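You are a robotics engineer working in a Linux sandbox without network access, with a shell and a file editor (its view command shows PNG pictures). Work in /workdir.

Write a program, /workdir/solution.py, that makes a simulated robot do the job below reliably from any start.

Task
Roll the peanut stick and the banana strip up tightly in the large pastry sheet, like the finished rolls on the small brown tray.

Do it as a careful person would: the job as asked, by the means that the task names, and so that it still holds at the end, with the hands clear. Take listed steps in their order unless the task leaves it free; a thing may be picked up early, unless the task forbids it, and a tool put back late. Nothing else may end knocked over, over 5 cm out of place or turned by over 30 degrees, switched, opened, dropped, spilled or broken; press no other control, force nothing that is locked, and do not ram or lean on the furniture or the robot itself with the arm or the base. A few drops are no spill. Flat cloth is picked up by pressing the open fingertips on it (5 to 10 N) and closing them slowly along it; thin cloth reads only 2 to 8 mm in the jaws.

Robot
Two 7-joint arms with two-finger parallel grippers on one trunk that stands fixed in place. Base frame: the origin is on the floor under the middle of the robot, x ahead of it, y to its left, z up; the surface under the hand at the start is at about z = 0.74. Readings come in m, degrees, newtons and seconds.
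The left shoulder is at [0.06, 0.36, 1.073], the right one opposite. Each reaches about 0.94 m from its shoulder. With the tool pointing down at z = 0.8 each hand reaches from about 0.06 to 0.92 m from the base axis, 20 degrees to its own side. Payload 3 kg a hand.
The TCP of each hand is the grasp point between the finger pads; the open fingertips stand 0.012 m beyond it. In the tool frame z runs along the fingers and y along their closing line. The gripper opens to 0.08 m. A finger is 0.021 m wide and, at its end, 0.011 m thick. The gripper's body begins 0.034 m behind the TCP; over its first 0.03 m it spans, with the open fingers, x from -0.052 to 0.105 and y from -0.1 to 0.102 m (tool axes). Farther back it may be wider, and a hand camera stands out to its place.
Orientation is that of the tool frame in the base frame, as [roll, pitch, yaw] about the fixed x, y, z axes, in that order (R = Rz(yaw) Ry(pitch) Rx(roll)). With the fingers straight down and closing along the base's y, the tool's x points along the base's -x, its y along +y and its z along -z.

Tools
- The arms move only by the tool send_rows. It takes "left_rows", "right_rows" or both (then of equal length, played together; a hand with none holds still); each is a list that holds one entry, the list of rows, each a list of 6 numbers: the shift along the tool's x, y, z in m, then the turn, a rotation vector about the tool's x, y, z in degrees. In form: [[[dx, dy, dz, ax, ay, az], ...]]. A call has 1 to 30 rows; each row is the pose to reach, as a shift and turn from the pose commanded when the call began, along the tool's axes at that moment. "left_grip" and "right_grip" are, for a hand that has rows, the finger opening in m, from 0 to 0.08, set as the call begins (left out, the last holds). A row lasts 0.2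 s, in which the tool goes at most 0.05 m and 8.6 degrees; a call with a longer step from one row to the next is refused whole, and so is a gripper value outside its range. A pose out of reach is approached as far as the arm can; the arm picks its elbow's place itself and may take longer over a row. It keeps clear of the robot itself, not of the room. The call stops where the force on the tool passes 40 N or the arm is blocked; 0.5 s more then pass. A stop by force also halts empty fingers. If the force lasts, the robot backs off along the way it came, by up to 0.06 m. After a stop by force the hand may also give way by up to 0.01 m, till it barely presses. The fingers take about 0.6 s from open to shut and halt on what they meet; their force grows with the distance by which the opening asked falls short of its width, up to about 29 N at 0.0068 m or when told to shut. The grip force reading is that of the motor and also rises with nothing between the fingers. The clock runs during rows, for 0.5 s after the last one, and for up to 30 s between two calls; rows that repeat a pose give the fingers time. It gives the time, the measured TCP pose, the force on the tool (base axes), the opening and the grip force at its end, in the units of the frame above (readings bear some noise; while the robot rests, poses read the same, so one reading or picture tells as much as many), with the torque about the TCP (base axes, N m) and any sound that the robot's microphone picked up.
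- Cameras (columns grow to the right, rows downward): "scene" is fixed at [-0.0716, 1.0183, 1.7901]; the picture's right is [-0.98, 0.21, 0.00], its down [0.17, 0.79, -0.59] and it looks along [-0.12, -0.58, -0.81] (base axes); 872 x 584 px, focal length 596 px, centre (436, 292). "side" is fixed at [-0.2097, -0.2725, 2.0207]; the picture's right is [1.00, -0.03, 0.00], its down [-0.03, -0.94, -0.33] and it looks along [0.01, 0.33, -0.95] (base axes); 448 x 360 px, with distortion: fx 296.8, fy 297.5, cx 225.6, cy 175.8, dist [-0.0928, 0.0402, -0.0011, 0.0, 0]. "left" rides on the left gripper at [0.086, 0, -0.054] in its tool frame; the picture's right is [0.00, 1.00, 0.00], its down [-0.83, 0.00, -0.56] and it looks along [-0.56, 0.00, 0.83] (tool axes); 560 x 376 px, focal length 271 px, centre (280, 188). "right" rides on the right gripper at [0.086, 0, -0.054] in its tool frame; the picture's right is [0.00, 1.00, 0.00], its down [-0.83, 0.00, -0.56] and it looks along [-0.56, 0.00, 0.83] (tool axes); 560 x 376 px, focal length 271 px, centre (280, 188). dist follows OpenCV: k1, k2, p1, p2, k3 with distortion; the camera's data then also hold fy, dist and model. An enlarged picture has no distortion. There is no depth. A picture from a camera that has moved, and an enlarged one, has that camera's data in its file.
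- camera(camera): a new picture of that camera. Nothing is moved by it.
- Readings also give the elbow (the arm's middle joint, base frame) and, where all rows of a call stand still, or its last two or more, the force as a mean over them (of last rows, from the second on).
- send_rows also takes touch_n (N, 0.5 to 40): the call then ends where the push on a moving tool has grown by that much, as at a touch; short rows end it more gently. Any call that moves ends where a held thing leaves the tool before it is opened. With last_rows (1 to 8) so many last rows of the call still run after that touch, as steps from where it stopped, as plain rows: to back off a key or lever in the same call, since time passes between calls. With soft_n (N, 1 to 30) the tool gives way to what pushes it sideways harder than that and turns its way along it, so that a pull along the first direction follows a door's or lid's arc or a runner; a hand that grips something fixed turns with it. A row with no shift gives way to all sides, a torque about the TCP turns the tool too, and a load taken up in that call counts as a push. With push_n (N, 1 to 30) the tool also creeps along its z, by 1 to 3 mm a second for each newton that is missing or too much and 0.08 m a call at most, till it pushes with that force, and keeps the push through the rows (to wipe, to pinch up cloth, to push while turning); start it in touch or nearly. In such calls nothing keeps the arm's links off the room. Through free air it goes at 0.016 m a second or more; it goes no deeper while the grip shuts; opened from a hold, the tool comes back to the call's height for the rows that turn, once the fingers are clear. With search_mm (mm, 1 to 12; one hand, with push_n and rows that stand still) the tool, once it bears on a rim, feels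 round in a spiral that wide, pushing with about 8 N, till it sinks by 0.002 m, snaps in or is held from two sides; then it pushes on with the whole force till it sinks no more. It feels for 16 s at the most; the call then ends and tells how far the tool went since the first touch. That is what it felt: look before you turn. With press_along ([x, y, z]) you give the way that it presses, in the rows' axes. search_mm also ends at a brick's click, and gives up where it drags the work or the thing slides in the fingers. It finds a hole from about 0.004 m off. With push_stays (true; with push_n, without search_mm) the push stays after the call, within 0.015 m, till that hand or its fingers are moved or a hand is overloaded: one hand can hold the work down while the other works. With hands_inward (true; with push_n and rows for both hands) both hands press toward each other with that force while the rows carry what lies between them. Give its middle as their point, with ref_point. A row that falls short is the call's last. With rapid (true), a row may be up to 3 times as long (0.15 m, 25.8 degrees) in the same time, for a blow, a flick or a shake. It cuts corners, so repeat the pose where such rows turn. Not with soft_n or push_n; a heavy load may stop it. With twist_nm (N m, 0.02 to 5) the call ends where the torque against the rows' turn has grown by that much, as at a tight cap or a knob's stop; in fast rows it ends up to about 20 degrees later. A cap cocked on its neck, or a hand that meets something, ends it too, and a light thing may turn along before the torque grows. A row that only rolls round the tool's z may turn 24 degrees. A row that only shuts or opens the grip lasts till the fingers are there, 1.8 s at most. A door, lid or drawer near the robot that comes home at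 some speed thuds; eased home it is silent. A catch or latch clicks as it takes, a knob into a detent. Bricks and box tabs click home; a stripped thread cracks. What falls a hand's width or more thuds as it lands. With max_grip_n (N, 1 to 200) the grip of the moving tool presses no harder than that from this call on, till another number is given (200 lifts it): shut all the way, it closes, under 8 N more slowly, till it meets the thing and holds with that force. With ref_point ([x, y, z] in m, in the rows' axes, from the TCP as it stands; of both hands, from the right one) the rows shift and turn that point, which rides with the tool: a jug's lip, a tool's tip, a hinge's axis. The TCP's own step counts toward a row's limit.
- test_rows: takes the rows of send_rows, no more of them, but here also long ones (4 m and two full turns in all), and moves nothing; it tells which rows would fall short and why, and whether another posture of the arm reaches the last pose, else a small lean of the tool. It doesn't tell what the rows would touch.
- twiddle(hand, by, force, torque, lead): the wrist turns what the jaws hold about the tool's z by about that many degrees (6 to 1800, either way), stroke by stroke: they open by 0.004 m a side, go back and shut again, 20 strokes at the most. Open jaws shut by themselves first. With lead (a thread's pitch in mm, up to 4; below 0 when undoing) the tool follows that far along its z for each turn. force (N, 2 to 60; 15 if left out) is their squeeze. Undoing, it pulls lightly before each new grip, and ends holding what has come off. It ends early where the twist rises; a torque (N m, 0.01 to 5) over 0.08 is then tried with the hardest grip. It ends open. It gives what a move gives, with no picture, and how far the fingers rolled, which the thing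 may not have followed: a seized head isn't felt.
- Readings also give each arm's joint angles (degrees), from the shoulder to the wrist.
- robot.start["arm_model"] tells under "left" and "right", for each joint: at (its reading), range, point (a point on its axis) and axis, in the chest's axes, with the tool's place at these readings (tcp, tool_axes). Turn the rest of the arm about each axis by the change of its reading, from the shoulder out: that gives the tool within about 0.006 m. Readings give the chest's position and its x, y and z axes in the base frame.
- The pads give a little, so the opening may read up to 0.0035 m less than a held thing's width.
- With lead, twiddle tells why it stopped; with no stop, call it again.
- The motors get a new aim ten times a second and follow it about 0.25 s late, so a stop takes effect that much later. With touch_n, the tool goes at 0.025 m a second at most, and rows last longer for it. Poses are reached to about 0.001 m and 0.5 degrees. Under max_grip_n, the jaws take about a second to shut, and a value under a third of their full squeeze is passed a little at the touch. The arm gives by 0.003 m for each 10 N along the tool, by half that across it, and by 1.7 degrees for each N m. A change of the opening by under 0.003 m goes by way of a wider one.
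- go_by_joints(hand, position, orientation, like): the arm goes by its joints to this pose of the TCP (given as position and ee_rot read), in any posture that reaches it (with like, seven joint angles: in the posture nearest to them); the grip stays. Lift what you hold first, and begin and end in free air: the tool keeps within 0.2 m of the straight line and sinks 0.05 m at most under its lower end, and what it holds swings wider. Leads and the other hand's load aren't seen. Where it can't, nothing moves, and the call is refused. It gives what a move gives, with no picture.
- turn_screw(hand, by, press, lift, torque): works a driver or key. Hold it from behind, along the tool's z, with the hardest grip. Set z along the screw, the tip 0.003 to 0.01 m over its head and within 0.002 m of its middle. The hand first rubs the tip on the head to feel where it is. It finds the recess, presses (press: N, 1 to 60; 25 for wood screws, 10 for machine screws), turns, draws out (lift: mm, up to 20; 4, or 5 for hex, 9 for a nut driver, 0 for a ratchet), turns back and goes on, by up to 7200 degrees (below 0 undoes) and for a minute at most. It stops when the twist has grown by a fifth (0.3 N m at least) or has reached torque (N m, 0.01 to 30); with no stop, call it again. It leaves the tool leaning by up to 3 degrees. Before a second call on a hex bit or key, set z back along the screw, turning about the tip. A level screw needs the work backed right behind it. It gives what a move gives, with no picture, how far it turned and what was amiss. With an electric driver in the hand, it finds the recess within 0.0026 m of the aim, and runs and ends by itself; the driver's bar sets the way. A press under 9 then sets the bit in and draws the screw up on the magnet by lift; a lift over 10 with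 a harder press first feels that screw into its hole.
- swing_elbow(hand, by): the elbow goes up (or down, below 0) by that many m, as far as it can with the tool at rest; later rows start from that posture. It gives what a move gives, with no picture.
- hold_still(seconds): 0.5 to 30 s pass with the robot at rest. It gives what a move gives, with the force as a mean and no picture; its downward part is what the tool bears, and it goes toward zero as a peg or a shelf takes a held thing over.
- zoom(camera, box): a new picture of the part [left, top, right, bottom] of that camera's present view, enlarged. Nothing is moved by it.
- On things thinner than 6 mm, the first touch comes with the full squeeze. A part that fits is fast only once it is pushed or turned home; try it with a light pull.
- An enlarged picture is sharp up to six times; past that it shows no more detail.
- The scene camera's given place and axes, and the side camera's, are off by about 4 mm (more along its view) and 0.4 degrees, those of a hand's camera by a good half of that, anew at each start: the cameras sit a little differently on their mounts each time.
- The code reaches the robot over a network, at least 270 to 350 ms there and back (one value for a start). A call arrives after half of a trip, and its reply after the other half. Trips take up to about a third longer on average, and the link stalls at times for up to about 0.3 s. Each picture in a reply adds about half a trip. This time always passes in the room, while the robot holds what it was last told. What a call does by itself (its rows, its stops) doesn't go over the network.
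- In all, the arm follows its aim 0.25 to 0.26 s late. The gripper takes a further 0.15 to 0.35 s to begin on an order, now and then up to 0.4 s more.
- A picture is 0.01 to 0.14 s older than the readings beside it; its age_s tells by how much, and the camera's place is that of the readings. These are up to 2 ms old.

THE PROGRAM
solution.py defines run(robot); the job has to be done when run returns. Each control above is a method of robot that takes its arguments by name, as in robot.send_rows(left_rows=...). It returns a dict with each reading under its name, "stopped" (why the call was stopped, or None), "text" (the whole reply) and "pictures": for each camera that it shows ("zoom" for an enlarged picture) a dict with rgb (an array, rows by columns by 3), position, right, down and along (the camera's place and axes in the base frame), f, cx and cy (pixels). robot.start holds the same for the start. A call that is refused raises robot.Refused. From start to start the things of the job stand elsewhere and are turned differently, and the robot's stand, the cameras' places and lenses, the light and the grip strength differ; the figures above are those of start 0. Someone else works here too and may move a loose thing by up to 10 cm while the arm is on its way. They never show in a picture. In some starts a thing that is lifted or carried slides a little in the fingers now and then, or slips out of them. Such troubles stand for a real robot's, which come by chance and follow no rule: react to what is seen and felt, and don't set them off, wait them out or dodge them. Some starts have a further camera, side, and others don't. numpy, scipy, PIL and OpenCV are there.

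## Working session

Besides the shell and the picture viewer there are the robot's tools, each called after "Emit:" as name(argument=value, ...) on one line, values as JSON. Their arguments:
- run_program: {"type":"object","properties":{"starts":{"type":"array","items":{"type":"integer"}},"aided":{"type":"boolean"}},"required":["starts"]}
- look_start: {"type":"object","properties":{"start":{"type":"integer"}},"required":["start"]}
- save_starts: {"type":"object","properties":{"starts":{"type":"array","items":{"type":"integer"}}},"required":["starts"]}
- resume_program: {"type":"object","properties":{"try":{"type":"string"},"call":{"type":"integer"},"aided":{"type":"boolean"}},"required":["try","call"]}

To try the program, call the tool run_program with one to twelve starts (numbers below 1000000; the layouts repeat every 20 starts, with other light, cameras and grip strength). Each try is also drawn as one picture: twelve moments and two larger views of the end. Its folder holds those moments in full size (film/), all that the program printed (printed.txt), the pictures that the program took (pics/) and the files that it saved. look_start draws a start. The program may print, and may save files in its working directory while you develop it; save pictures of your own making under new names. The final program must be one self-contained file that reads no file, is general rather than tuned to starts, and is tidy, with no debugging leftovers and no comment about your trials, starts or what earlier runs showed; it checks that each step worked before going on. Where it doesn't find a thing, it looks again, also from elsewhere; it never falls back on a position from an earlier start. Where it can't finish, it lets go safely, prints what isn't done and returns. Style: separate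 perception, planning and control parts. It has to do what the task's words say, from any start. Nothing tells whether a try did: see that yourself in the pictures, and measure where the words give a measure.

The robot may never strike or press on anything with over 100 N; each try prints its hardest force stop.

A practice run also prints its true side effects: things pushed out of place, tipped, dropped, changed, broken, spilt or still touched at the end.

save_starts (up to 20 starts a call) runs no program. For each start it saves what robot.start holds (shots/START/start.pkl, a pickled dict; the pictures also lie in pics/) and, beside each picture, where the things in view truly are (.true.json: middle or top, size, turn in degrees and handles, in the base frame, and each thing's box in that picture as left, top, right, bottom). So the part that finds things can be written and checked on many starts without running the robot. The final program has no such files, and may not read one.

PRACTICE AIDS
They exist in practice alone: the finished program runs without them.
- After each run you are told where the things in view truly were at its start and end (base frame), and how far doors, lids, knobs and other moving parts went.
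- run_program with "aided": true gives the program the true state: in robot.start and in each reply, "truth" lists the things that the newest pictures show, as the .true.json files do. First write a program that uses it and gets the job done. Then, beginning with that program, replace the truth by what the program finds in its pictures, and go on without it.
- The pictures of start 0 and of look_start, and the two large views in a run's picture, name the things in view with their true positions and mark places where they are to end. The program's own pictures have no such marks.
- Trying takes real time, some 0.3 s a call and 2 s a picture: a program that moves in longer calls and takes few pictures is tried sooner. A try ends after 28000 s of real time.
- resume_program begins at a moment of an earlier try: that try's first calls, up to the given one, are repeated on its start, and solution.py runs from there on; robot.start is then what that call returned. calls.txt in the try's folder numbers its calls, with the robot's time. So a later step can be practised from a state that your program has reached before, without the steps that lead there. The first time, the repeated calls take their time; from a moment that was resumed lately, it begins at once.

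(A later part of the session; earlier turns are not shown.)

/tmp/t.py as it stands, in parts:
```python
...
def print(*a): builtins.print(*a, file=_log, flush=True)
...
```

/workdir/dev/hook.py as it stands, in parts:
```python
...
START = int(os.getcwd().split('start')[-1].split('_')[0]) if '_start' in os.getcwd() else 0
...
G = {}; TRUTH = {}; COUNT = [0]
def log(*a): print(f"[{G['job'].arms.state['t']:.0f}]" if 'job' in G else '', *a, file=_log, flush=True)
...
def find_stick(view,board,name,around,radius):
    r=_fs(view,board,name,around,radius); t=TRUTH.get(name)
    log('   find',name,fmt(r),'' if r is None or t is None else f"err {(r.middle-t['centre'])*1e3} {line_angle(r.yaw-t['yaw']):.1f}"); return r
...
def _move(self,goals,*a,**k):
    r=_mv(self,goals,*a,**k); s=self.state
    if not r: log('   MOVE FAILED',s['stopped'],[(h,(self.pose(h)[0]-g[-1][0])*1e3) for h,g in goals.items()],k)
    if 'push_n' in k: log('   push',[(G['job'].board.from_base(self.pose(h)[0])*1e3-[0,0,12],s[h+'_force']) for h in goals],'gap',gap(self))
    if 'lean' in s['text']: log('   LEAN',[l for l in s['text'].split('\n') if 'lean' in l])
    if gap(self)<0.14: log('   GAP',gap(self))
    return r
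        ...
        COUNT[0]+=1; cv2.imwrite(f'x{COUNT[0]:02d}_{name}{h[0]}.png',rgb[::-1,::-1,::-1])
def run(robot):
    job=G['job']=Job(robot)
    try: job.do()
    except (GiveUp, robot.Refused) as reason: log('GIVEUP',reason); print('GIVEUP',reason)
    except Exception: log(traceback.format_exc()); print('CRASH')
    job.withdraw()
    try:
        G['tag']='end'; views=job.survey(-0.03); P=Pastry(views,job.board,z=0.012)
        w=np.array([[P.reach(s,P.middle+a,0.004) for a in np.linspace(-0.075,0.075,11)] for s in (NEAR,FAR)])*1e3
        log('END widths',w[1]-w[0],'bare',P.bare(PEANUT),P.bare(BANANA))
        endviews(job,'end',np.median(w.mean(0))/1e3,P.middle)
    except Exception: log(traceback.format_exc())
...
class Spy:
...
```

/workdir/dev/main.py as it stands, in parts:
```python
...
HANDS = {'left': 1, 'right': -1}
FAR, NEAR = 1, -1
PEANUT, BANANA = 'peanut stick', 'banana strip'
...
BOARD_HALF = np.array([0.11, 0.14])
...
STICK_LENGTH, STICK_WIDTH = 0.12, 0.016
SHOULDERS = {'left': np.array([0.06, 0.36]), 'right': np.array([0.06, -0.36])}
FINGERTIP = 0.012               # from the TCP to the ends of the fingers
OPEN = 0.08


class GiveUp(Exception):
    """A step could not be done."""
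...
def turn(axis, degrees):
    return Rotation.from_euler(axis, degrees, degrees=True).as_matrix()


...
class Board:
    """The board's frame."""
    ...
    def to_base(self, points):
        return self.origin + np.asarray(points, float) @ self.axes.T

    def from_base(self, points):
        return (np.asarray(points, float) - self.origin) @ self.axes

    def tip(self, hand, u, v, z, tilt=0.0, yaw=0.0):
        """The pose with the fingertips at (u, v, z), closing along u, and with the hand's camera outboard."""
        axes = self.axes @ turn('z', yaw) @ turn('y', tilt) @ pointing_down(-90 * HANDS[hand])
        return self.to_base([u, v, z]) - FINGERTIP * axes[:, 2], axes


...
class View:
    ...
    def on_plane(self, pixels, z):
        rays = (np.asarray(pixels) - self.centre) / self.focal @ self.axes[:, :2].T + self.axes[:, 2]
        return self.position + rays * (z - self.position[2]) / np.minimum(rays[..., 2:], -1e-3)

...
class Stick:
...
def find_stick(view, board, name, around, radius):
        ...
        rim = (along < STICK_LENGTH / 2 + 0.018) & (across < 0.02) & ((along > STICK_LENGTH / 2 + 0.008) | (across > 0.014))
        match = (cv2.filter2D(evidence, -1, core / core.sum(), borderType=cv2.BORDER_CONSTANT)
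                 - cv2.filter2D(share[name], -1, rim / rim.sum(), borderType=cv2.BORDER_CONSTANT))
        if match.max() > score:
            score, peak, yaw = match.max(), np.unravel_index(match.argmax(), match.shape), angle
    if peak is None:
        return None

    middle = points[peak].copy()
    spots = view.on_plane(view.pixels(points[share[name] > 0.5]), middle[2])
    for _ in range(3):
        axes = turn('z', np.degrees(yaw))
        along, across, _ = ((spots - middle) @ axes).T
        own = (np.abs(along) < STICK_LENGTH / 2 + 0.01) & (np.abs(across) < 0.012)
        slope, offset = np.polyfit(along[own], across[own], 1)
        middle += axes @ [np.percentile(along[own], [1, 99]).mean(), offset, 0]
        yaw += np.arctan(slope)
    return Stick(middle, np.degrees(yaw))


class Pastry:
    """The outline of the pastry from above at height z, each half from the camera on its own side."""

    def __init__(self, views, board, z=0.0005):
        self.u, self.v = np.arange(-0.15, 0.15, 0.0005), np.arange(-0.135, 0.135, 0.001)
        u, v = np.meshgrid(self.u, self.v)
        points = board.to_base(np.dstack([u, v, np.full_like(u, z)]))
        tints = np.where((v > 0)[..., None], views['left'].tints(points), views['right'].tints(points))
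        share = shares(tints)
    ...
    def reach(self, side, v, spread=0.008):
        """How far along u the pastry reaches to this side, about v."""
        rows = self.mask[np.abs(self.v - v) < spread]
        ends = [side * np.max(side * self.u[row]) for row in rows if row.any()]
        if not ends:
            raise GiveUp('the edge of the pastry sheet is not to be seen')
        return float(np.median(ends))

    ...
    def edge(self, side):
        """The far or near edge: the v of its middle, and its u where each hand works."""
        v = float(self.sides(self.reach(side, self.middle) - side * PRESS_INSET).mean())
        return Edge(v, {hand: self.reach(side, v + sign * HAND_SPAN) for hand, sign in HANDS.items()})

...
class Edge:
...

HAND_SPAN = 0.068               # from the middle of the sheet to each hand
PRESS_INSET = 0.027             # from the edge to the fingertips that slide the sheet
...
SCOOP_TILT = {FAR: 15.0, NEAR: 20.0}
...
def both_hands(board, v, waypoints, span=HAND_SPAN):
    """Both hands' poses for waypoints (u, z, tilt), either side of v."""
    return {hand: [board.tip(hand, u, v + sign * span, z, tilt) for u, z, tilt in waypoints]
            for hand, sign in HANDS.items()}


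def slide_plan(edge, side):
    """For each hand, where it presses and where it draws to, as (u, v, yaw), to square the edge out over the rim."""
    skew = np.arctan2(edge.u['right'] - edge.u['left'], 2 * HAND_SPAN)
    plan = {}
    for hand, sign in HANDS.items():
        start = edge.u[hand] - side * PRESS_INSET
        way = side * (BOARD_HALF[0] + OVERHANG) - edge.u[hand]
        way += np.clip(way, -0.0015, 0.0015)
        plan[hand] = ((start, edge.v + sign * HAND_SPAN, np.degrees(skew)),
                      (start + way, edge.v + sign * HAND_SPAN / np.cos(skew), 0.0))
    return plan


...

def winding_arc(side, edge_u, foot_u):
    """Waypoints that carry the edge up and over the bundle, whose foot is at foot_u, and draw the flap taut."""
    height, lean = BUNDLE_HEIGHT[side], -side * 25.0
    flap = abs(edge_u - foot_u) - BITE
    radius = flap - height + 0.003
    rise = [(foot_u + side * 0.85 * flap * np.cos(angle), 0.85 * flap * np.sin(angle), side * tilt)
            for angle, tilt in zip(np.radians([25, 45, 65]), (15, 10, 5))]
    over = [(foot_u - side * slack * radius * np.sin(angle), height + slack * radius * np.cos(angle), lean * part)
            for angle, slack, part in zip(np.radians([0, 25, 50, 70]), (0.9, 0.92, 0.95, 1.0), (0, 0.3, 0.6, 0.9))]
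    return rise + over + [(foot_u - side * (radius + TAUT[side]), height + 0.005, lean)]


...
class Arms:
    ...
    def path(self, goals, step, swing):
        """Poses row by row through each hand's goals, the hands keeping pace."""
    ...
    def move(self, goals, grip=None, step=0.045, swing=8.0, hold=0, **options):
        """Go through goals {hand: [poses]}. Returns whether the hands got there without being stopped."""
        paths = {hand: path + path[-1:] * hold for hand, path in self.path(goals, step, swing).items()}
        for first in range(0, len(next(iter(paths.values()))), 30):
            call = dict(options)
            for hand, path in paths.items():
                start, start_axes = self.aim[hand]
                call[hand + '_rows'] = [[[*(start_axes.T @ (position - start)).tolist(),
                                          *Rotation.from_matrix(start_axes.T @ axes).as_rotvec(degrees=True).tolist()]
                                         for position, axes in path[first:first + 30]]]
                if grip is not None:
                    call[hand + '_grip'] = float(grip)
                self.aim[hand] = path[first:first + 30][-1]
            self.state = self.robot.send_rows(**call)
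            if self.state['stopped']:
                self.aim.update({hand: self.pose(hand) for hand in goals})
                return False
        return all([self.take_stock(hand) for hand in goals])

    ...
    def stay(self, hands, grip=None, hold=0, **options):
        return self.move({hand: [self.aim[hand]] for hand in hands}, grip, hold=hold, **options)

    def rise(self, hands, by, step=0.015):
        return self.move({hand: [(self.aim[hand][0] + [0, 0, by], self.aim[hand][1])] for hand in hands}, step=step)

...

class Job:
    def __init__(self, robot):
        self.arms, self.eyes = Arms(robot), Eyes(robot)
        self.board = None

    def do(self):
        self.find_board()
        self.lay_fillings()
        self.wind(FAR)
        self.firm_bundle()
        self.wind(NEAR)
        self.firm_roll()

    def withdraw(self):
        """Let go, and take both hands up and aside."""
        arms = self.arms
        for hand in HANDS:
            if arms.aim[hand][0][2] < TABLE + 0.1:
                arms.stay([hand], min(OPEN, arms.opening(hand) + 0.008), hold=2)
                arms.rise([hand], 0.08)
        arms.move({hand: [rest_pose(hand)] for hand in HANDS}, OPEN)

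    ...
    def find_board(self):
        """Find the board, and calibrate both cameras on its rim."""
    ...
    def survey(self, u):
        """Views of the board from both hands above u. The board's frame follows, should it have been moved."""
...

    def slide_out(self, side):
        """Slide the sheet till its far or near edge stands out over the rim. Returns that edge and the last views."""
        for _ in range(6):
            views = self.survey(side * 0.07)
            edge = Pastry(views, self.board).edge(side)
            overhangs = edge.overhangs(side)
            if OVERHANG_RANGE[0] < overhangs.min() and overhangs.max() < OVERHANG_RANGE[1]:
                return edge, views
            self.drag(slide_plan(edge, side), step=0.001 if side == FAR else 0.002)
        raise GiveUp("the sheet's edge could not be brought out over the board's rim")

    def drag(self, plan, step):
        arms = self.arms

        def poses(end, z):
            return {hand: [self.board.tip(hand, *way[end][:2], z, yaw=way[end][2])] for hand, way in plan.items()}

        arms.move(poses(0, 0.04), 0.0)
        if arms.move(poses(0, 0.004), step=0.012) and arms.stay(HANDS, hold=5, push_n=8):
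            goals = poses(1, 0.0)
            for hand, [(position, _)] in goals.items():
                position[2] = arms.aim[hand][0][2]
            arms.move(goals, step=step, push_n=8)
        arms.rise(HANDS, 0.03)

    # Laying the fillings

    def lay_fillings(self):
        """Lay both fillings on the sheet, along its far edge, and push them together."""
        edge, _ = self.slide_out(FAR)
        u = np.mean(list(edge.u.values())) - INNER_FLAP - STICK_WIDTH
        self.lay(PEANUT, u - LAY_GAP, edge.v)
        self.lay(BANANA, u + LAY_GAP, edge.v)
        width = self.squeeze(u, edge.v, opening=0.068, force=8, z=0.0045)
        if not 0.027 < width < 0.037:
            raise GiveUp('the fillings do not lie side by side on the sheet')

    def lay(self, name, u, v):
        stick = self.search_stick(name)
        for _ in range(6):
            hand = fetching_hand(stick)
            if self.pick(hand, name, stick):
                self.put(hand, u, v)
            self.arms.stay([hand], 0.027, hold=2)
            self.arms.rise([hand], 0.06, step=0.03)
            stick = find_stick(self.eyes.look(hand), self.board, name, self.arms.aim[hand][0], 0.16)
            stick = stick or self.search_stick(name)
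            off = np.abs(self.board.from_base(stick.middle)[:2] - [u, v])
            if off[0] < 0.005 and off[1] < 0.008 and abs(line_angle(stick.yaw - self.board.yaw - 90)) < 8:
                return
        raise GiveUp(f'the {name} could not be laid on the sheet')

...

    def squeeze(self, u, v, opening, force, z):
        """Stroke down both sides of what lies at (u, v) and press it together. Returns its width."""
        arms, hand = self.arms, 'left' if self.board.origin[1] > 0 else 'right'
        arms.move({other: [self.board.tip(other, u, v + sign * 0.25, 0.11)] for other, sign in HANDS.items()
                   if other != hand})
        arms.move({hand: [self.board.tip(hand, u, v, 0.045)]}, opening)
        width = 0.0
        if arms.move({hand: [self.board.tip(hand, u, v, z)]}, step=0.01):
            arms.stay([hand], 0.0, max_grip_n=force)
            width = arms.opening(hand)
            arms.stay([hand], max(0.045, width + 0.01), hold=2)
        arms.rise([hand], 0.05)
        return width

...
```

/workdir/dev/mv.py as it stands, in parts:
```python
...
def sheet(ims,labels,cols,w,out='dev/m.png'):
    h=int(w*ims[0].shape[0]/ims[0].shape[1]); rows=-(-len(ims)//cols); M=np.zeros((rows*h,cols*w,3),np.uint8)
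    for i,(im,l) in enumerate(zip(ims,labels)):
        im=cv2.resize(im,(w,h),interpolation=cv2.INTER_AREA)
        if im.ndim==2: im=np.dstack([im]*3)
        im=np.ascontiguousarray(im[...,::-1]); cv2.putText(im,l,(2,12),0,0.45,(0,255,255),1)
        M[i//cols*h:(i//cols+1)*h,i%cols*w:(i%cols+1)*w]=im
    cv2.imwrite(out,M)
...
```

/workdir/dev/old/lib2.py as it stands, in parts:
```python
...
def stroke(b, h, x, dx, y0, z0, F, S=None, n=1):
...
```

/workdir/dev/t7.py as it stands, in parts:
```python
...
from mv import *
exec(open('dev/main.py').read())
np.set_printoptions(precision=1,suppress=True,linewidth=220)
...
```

View /workdir/dev/m.png

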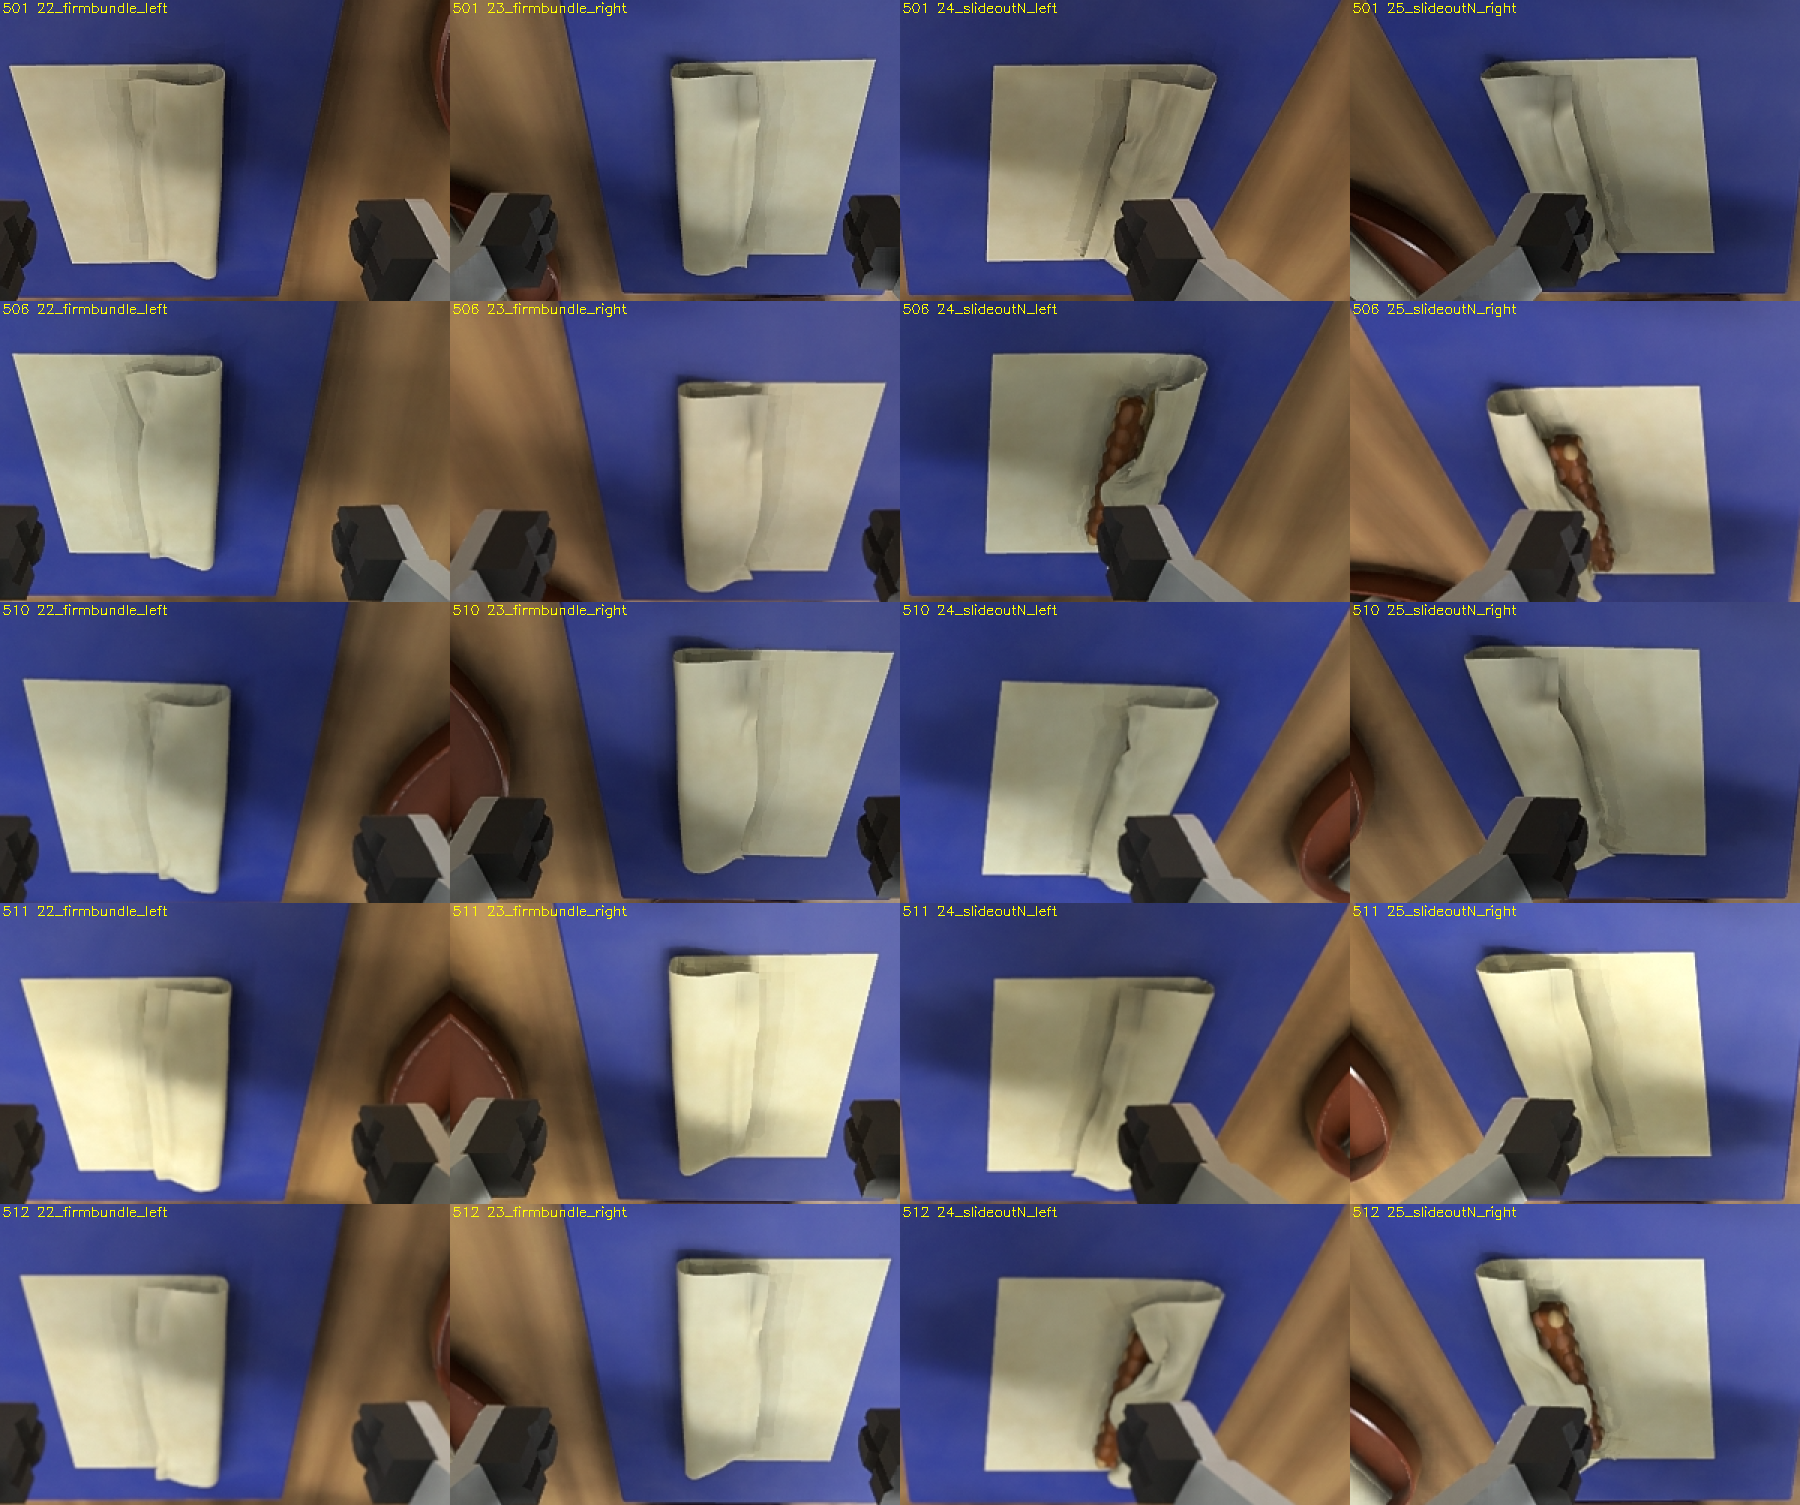

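```bash
cd /workdir && cp dev/main.py dev/old/main1.py && python3 - <<'E'
import re
s=open('dev/main.py').read()
def between(a,b,new):
    global s
    i=s.index(a); j=s.index(b,i); s=s[:i]+new+s[j:]
def rep(a,b):
    global s
    assert s.count(a)==1,(a,s.count(a)); s=s.replace(a,b)

rep("""FINGERTIP = 0.012               # from the TCP to the ends of the fingers
""","""FINGERTIP = 0.012               # from the TCP to the ends of the fingers
FINGER = 0.011                  # a fingertip's thickness
""")
between("    middle = points[peak].copy()","class Pastry",'''    middle = points[peak].copy()
    pixels = view.pixels(points[share[name] > 0.5])
    sides, tops = view.on_plane(pixels, middle[2]), view.on_plane(pixels, middle[2] + 0.4 * STICK_WIDTH)
    for _ in range(3):
        axes = turn('z', np.degrees(yaw))
        along, across, _ = ((sides - middle) @ axes).T
        own = (np.abs(along) < STICK_LENGTH / 2 + 0.015) & (np.abs(across) < 0.012)
        slope, offset = np.polyfit(along[own], across[own], 1)
        middle += axes @ [np.percentile((tops[own] - middle) @ axes[:, 0], [1, 99]).mean(), offset, 0]
        yaw += np.arctan(slope)
    return Stick(middle, np.degrees(yaw))


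''')
rep("self.reach(side, self.middle) - side * PRESS_INSET","self.reach(side, self.middle) - side * 0.025")
between("HAND_SPAN = 0.068","BITE =",'''HAND_SPAN = 0.068               # from the middle of the sheet to each hand that takes its edge
SLIDE_SPAN = 0.06               # and to each hand that slides it
PRESS_INSET = 0.02              # from the edge to the fingertips that slide the sheet
STROKE = 0.046                  # the longest slide that is made without looking
OVERHANG = 0.010                # of the edge that is to be taken, and the least and most that will do
OVERHANG_RANGE = (0.0065, 0.0135)
''')
between("def slide_plan","def winding_arc",'''def slide_stroke(board, side, edge, backs=None):
    """One stroke that slides the edge square toward the rim. Returns the jaws' opening and each hand's poses.

    The leading fingers bear on the sheet. The trailing ones stay just clear of it or, if there is a bundle whose
    back lies at backs {hand: u}, push that along.
    """
    opening = 0.012
    if backs:
        room = min(side * (edge.u[hand] - backs[hand]) for hand in HANDS) + 0.003
        opening = float(np.clip(room - PRESS_INSET - FINGER, opening, OPEN))
    lead = opening / 2 + FINGER
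    tilt = np.arctan(0.0012 / lead)
    skew = np.arctan2(edge.u['right'] - edge.u['left'], 2 * HAND_SPAN)
    middle = np.mean(list(edge.u.values()))
    way = side * (BOARD_HALF[0] + OVERHANG) - middle
    part = 1 / np.ceil((abs(way) + abs(np.tan(skew)) * SLIDE_SPAN) / STROKE)

    poses = {}
    for hand, sign in HANDS.items():
        ahead = -sign * np.tan(skew) * SLIDE_SPAN
        start = backs[hand] + side * (opening / 2 - 0.003) if backs else middle + ahead - side * (PRESS_INSET + lead)
        shift = part * (way - ahead)
        slip = np.clip(shift, -0.001, 0.001)
        stations = ((-slip, 0.04, 0), (-slip, 0.004, 0), (-slip, 0.002, 0), (slip, -0.0014, 0),
                    (shift + slip, -0.0014, part), (shift + slip, 0.003, part), (shift + slip, 0.03, part))
        poses[hand] = [board.tip(hand, start + u, edge.v + sign * SLIDE_SPAN * np.cos(skew * (1 - done)), z + 0.0012,
                                 side * np.degrees(tilt), np.degrees(skew) * (1 - done)) for u, z, done in stations]
    return opening, poses


class Scoop:
    """The way of the outer fingers up under an overhanging edge, and of the inner ones toward them."""

    DEPTH, LIFT, SLOPE = 0.009, 0.003, 0.5

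    def __init__(self, board, side, edge):
        self.board, self.side, self.v, self.tilt = board, side, edge.v, np.radians(SCOOP_TILT[side])
        self.opening = (self.DEPTH + 0.0025) / np.sin(self.tilt)
        self.touch = edge.overhangs(side) - self.DEPTH * np.tan(self.tilt)

    def poses(self, stations, opening):
        """Both hands' poses for stations (out, z) of the outer fingertips, out being counted from the rim."""
        poses = {hand: [] for hand in HANDS}
        for outs, z in stations:
            for (hand, sign), out in zip(HANDS.items(), np.broadcast_to(outs, 2)):
                u = self.side * (BOARD_HALF[0] + out - np.cos(self.tilt) * opening / 2)
                poses[hand].append(self.board.tip(hand, u, self.v + sign * HAND_SPAN, z + np.sin(self.tilt) * opening / 2,
                                                  self.side * np.degrees(self.tilt)))
        return poses

    def beside(self, z):
        return self.poses([(self.touch + 0.006, z)], self.opening)

    def lift(self):
        return self.poses([(np.maximum(self.touch - 0.001 - self.SLOPE * (z + self.DEPTH), 0.002), z)
                           for z in (-self.DEPTH, -0.005, 0.0, self.LIFT)], self.opening)

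    def closing(self):
        """(opening, poses) in small steps, so that the outer fingers stay under the edge."""
        openings = np.linspace(self.opening, 0, int(np.ceil(self.opening / 0.009)) + 1)[1:]
        return [(opening, self.poses([(max(-0.006, -0.002 - 0.003 * i), self.LIFT)], opening))
                for i, opening in enumerate(openings)]


''')
rep("""        paths = {hand: path + path[-1:] * hold for hand, path in self.path(goals, step, swing).items()}
""","""        paths = {hand: path + path[-1:] * hold for hand, path in self.path(goals, step, swing).items()}
        if grip is not None:
            options.setdefault('max_grip_n', 200)
""")
rep("""    def rise(self,""","""    def let_go(self, hands, opening):
        self.stay(hands, opening, hold=2, max_grip_n=12)

    def holding_sheet(self):
        return all(self.opening(hand) > 0.0007 for hand in HANDS)

    def rise(self,""")
rep("""                arms.stay([hand], min(OPEN, arms.opening(hand) + 0.008), hold=2)
""","""                arms.let_go([hand], min(OPEN, arms.opening(hand) + 0.02))
""")
between("    def slide_out","    # Laying the fillings",'''    def slide_out(self, side):
        """Slide the sheet till its far or near edge stands out over the rim. Returns that edge and the last views."""
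        for _ in range(9):
            views = self.survey(side * 0.06)
            edge = Pastry(views, self.board).edge(side)
            overhangs = edge.overhangs(side)
            if OVERHANG_RANGE[0] < overhangs.min() and overhangs.max() < OVERHANG_RANGE[1]:
                return edge, views
            backs = None
            if side == NEAR:
                bundle = Pastry(views, self.board, z=0.015)
                backs = {hand: bundle.reach(FAR, edge.v + sign * 0.05) for hand, sign in HANDS.items()}
            self.slide(*slide_stroke(self.board, side, edge, backs))
        raise GiveUp("the sheet's edge could not be brought out over the board's rim")

    def slide(self, opening, poses):
        """Make a stroke. The fingers bear on the sheet only while they move: at rest the arms would chatter."""
        def leg(first, last):
            return {hand: way[first:last] for hand, way in poses.items()}

        if self.arms.move(leg(0, 1), opening) and self.arms.move(leg(1, 2), step=0.012):
            self.arms.move(leg(2, 6), step=SLIDE_STEP[0])
        self.arms.rise(HANDS, 0.03)

''')
rep("class Job:\n","SLIDE_STEP = [0.002]\n\n\nclass Job:\n")
rep("""        width = self.squeeze(u, edge.v, opening=0.068, force=8, z=0.0045)
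""","""        width = self.squeeze(u, edge.v, opening=0.068)
""")
rep("""            self.arms.stay([hand], 0.027, hold=2)
            self.arms.rise([hand], 0.06""","""            self.arms.let_go([hand], 0.027)
            self.arms.rise([hand], 0.06""")
rep("""            arms.stay([hand], 0.027, hold=2)
            arms.rise([hand], 0.004)""","""            arms.let_go([hand], 0.027)
            arms.rise([hand], 0.004)""")
between("    def squeeze","def run(robot)",'''    def squeeze(self, u, v, opening):
        """Stroke down both sides of what lies at (u, v) and press it together. Returns its width."""
        arms, hand = self.arms, 'left' if self.board.origin[1] > 0 else 'right'
        goals = {other: [self.board.tip(other, u, sign * 0.26, 0.11)] for other, sign in HANDS.items()}
        goals[hand] = [self.board.tip(hand, u, v, 0.05)]
        arms.move(goals, opening)
        arms.move({hand: [self.board.tip(hand, u, v, 0.032)]}, step=0.01)
        width = 0.0
        if arms.move({hand: [self.board.tip(hand, u, v, 0.004)]}, step=0.004, touch_n=6):
            arms.stay([hand], 0.0, max_grip_n=8)
            width = arms.opening(hand)
            arms.let_go([hand], 0.072)
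        arms.rise([hand], 0.045)
        return width

    # Winding

    def wind(self, side):
        """Wind the far or near flap over the fillings."""
        for _ in range(4):
            edge, views = self.slide_out(side)
            foot = self.bundle_foot(side, views, edge)
            if self.take_edge(side, edge) and self.carry_over(side, edge, foot):
                roll = Pastry(self.survey(foot - side * STICK_WIDTH), self.board, z=0.01)
                if all(side * (roll.reach(side, edge.v + along) - foot) < 0.015 for along in (-0.06, 0, 0.06)):
                    return
        raise GiveUp(f"the {'far' if side == FAR else 'near'} flap of the sheet could not be wound round the fillings")

    def bundle_foot(self, side, views, edge):
        """The u at which the flap on this side leaves the board."""
        if side == NEAR:
            return Pastry(views, self.board, z=0.015).reach(FAR, edge.v, spread=0.04) - 2 * STICK_WIDTH - 0.003
        around = self.board.to_base([0.03, edge.v, 0])
        sticks = [find_stick(view, self.board, name, around, 0.12) for name in (PEANUT, BANANA) for view in views.values()]
        if None in sticks:
            raise GiveUp('the fillings are no longer on the sheet')
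        return np.mean([self.board.from_base(stick.middle)[0] for stick in sticks]) + STICK_WIDTH

    def take_edge(self, side, edge):
        """Take the overhanging edge in both hands. Returns whether both hold it; if not, they let go again."""
        arms, scoop = self.arms, Scoop(self.board, side, edge)
        arms.move(scoop.beside(0.04), scoop.opening)
        if (arms.move(scoop.beside(0.03), step=0.012) and arms.move(scoop.beside(-scoop.DEPTH), step=0.012)
                and arms.move(scoop.lift(), step=0.003)):
            for opening, poses in scoop.closing():
                arms.move(poses, opening, hold=0 if opening else 3)
            if arms.holding_sheet():
                return True
        self.leave_edge()
        return False

    def leave_edge(self):
        self.arms.let_go(HANDS, 0.04)
        self.arms.rise(HANDS, 0.04, step=0.008)

    def carry_over(self, side, edge, foot):
        """Carry the held edge over the bundle and stroke it out. If it slips, lay it back and return False."""
        arms, arc = self.arms, winding_arc(side, np.mean(list(edge.u.values())), foot)
        way_back = {hand: [arms.aim[hand]] for hand in HANDS}
        for waypoints in (arc[:3], arc[3:6]):
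            poses = both_hands(self.board, edge.v, waypoints)
            if not (arms.move(poses, step=0.007, swing=4) and arms.holding_sheet()):
                arms.move(way_back, step=0.007, swing=4)
                self.leave_edge()
                return False
            way_back = {hand: poses[hand][::-1] + way_back[hand] for hand in HANDS}
        arms.move(both_hands(self.board, edge.v, arc[6:]), step=0.007, swing=4)
        arms.stay(HANDS, 0.008)
        u, z, tilt = arc[-1]
        arms.move(both_hands(self.board, edge.v, [(u - side * 0.012, z + 0.002, tilt), (u - side * 0.02, 0.055, 0)]),
                  step=0.006)
        return True

    def firm_bundle(self):
        """Stroke the end of the inner flap down beside the fillings."""
        bundle = Pastry(self.survey(0.04), self.board, z=0.012)
        v = bundle.edge(NEAR).v
        self.squeeze(bundle.reach(FAR, v, spread=0.04) - 0.0185, v, opening=0.044)

    def firm_roll(self):
        """Stroke the seam down and press the roll together."""
        roll = Pastry(self.survey(-0.03), self.board, z=0.012)
        for along in (0.0, -0.04, 0.04):
            self.squeeze(roll.reach(NEAR, roll.middle + along, spread=0.02) + 0.0195, roll.middle + along, opening=0.047)


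''')
open('dev/main.py','w').write(s)
h=open('dev/hook.py').read()
h=h.replace("    if 'push_n' in k: log(","    if False: log(")
open('dev/hook.py','w').write(h)
E
cat > dev/exp.py <<'E'
_fb=Job.firm_bundle
def _fbx(self):
    _fb(self)
Job.firm_bundle=_fbx
def _do(self):
    SLIDE_STEP[0]=[0.002,0.003][START//20%2]
    self.find_board(); self.slide_out(FAR); raise GiveUp('stop here')
Job.do=_do
def run(robot):
    job=G['job']=Job(Spy(robot))
    try: job.do()
    except (GiveUp, robot.Refused) as reason: log('GIVEUP',reason); print('GIVEUP',reason)
    except Exception: log(traceback.format_exc()); print('CRASH')
E
cat dev/main.py dev/hook.py dev/exp.py > solution.py; python3 - <<'E'
import os; os.chdir('/workdir')
exec(open('dev/main.py').read())
B=Board(0.45,0,5)
for side,e,b in ((FAR,Edge(0,{'left':0.036,'right':0.05}),None),(NEAR,Edge(0,{'left':-0.05,'right':-0.048}),{'left':0.057,'right':0.058}),(FAR,Edge(0,{'left':0.115,'right':0.121}),None)):
    o,p=slide_stroke(B,side,e,b); print(o)
    for h in p: print(np.round([B.from_base(a+FINGERTIP*R[:,2])*1e3 for a,R in p[h]],1).tolist())
E
```

```text
0.012
[[-1.2, 59.7, 41.2], [-1.2, 59.7, 5.2], [-1.2, 59.7, 3.2], [0.8, 59.7, -0.2], [42.4, 59.9, -0.2], [42.4, 59.9, 4.2], [42.4, 59.9, 31.2]]
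[[11.2, -59.7, 41.2], [11.2, -59.7, 5.2], [11.2, -59.7, 3.2], [13.2, -59.7, -0.2], [48.6, -59.9, -0.2], [48.6, -59.9, 4.2], [48.6, -59.9, 31.2]]
0.07800000000000001
[[22.0, 60.0, 41.2], [22.0, 60.0, 5.2], [22.0, 60.0, 3.2], [20.0, 60.0, -0.2], [-15.1, 60.0, -0.2], [-15.1, 60.0, 4.2], [-15.1, 60.0, 31.2]]
[[23.0, -60.0, 41.2], [23.0, -60.0, 5.2], [23.0, -60.0, 3.2], [21.0, -60.0, -0.2], [-14.9, -60.0, -0.2], [-14.9, -60.0, 4.2], [-14.9, -60.0, 31.2]]
0.012
[[77.4, 59.9, 41.2], [77.4, 59.9, 5.2], [77.4, 59.9, 3.2], [79.4, 59.9, -0.2], [84.0, 60.0, -0.2], [84.0, 60.0, 4.2], [84.0, 60.0, 31.2]]
[[84.3, -59.9, 41.2], [84.3, -59.9, 5.2], [84.3, -59.9, 3.2], [83.0, -59.9, -0.2], [82.4, -60.0, -0.2], [82.4, -60.0, 4.2], [82.4, -60.0, 31.2]]
```

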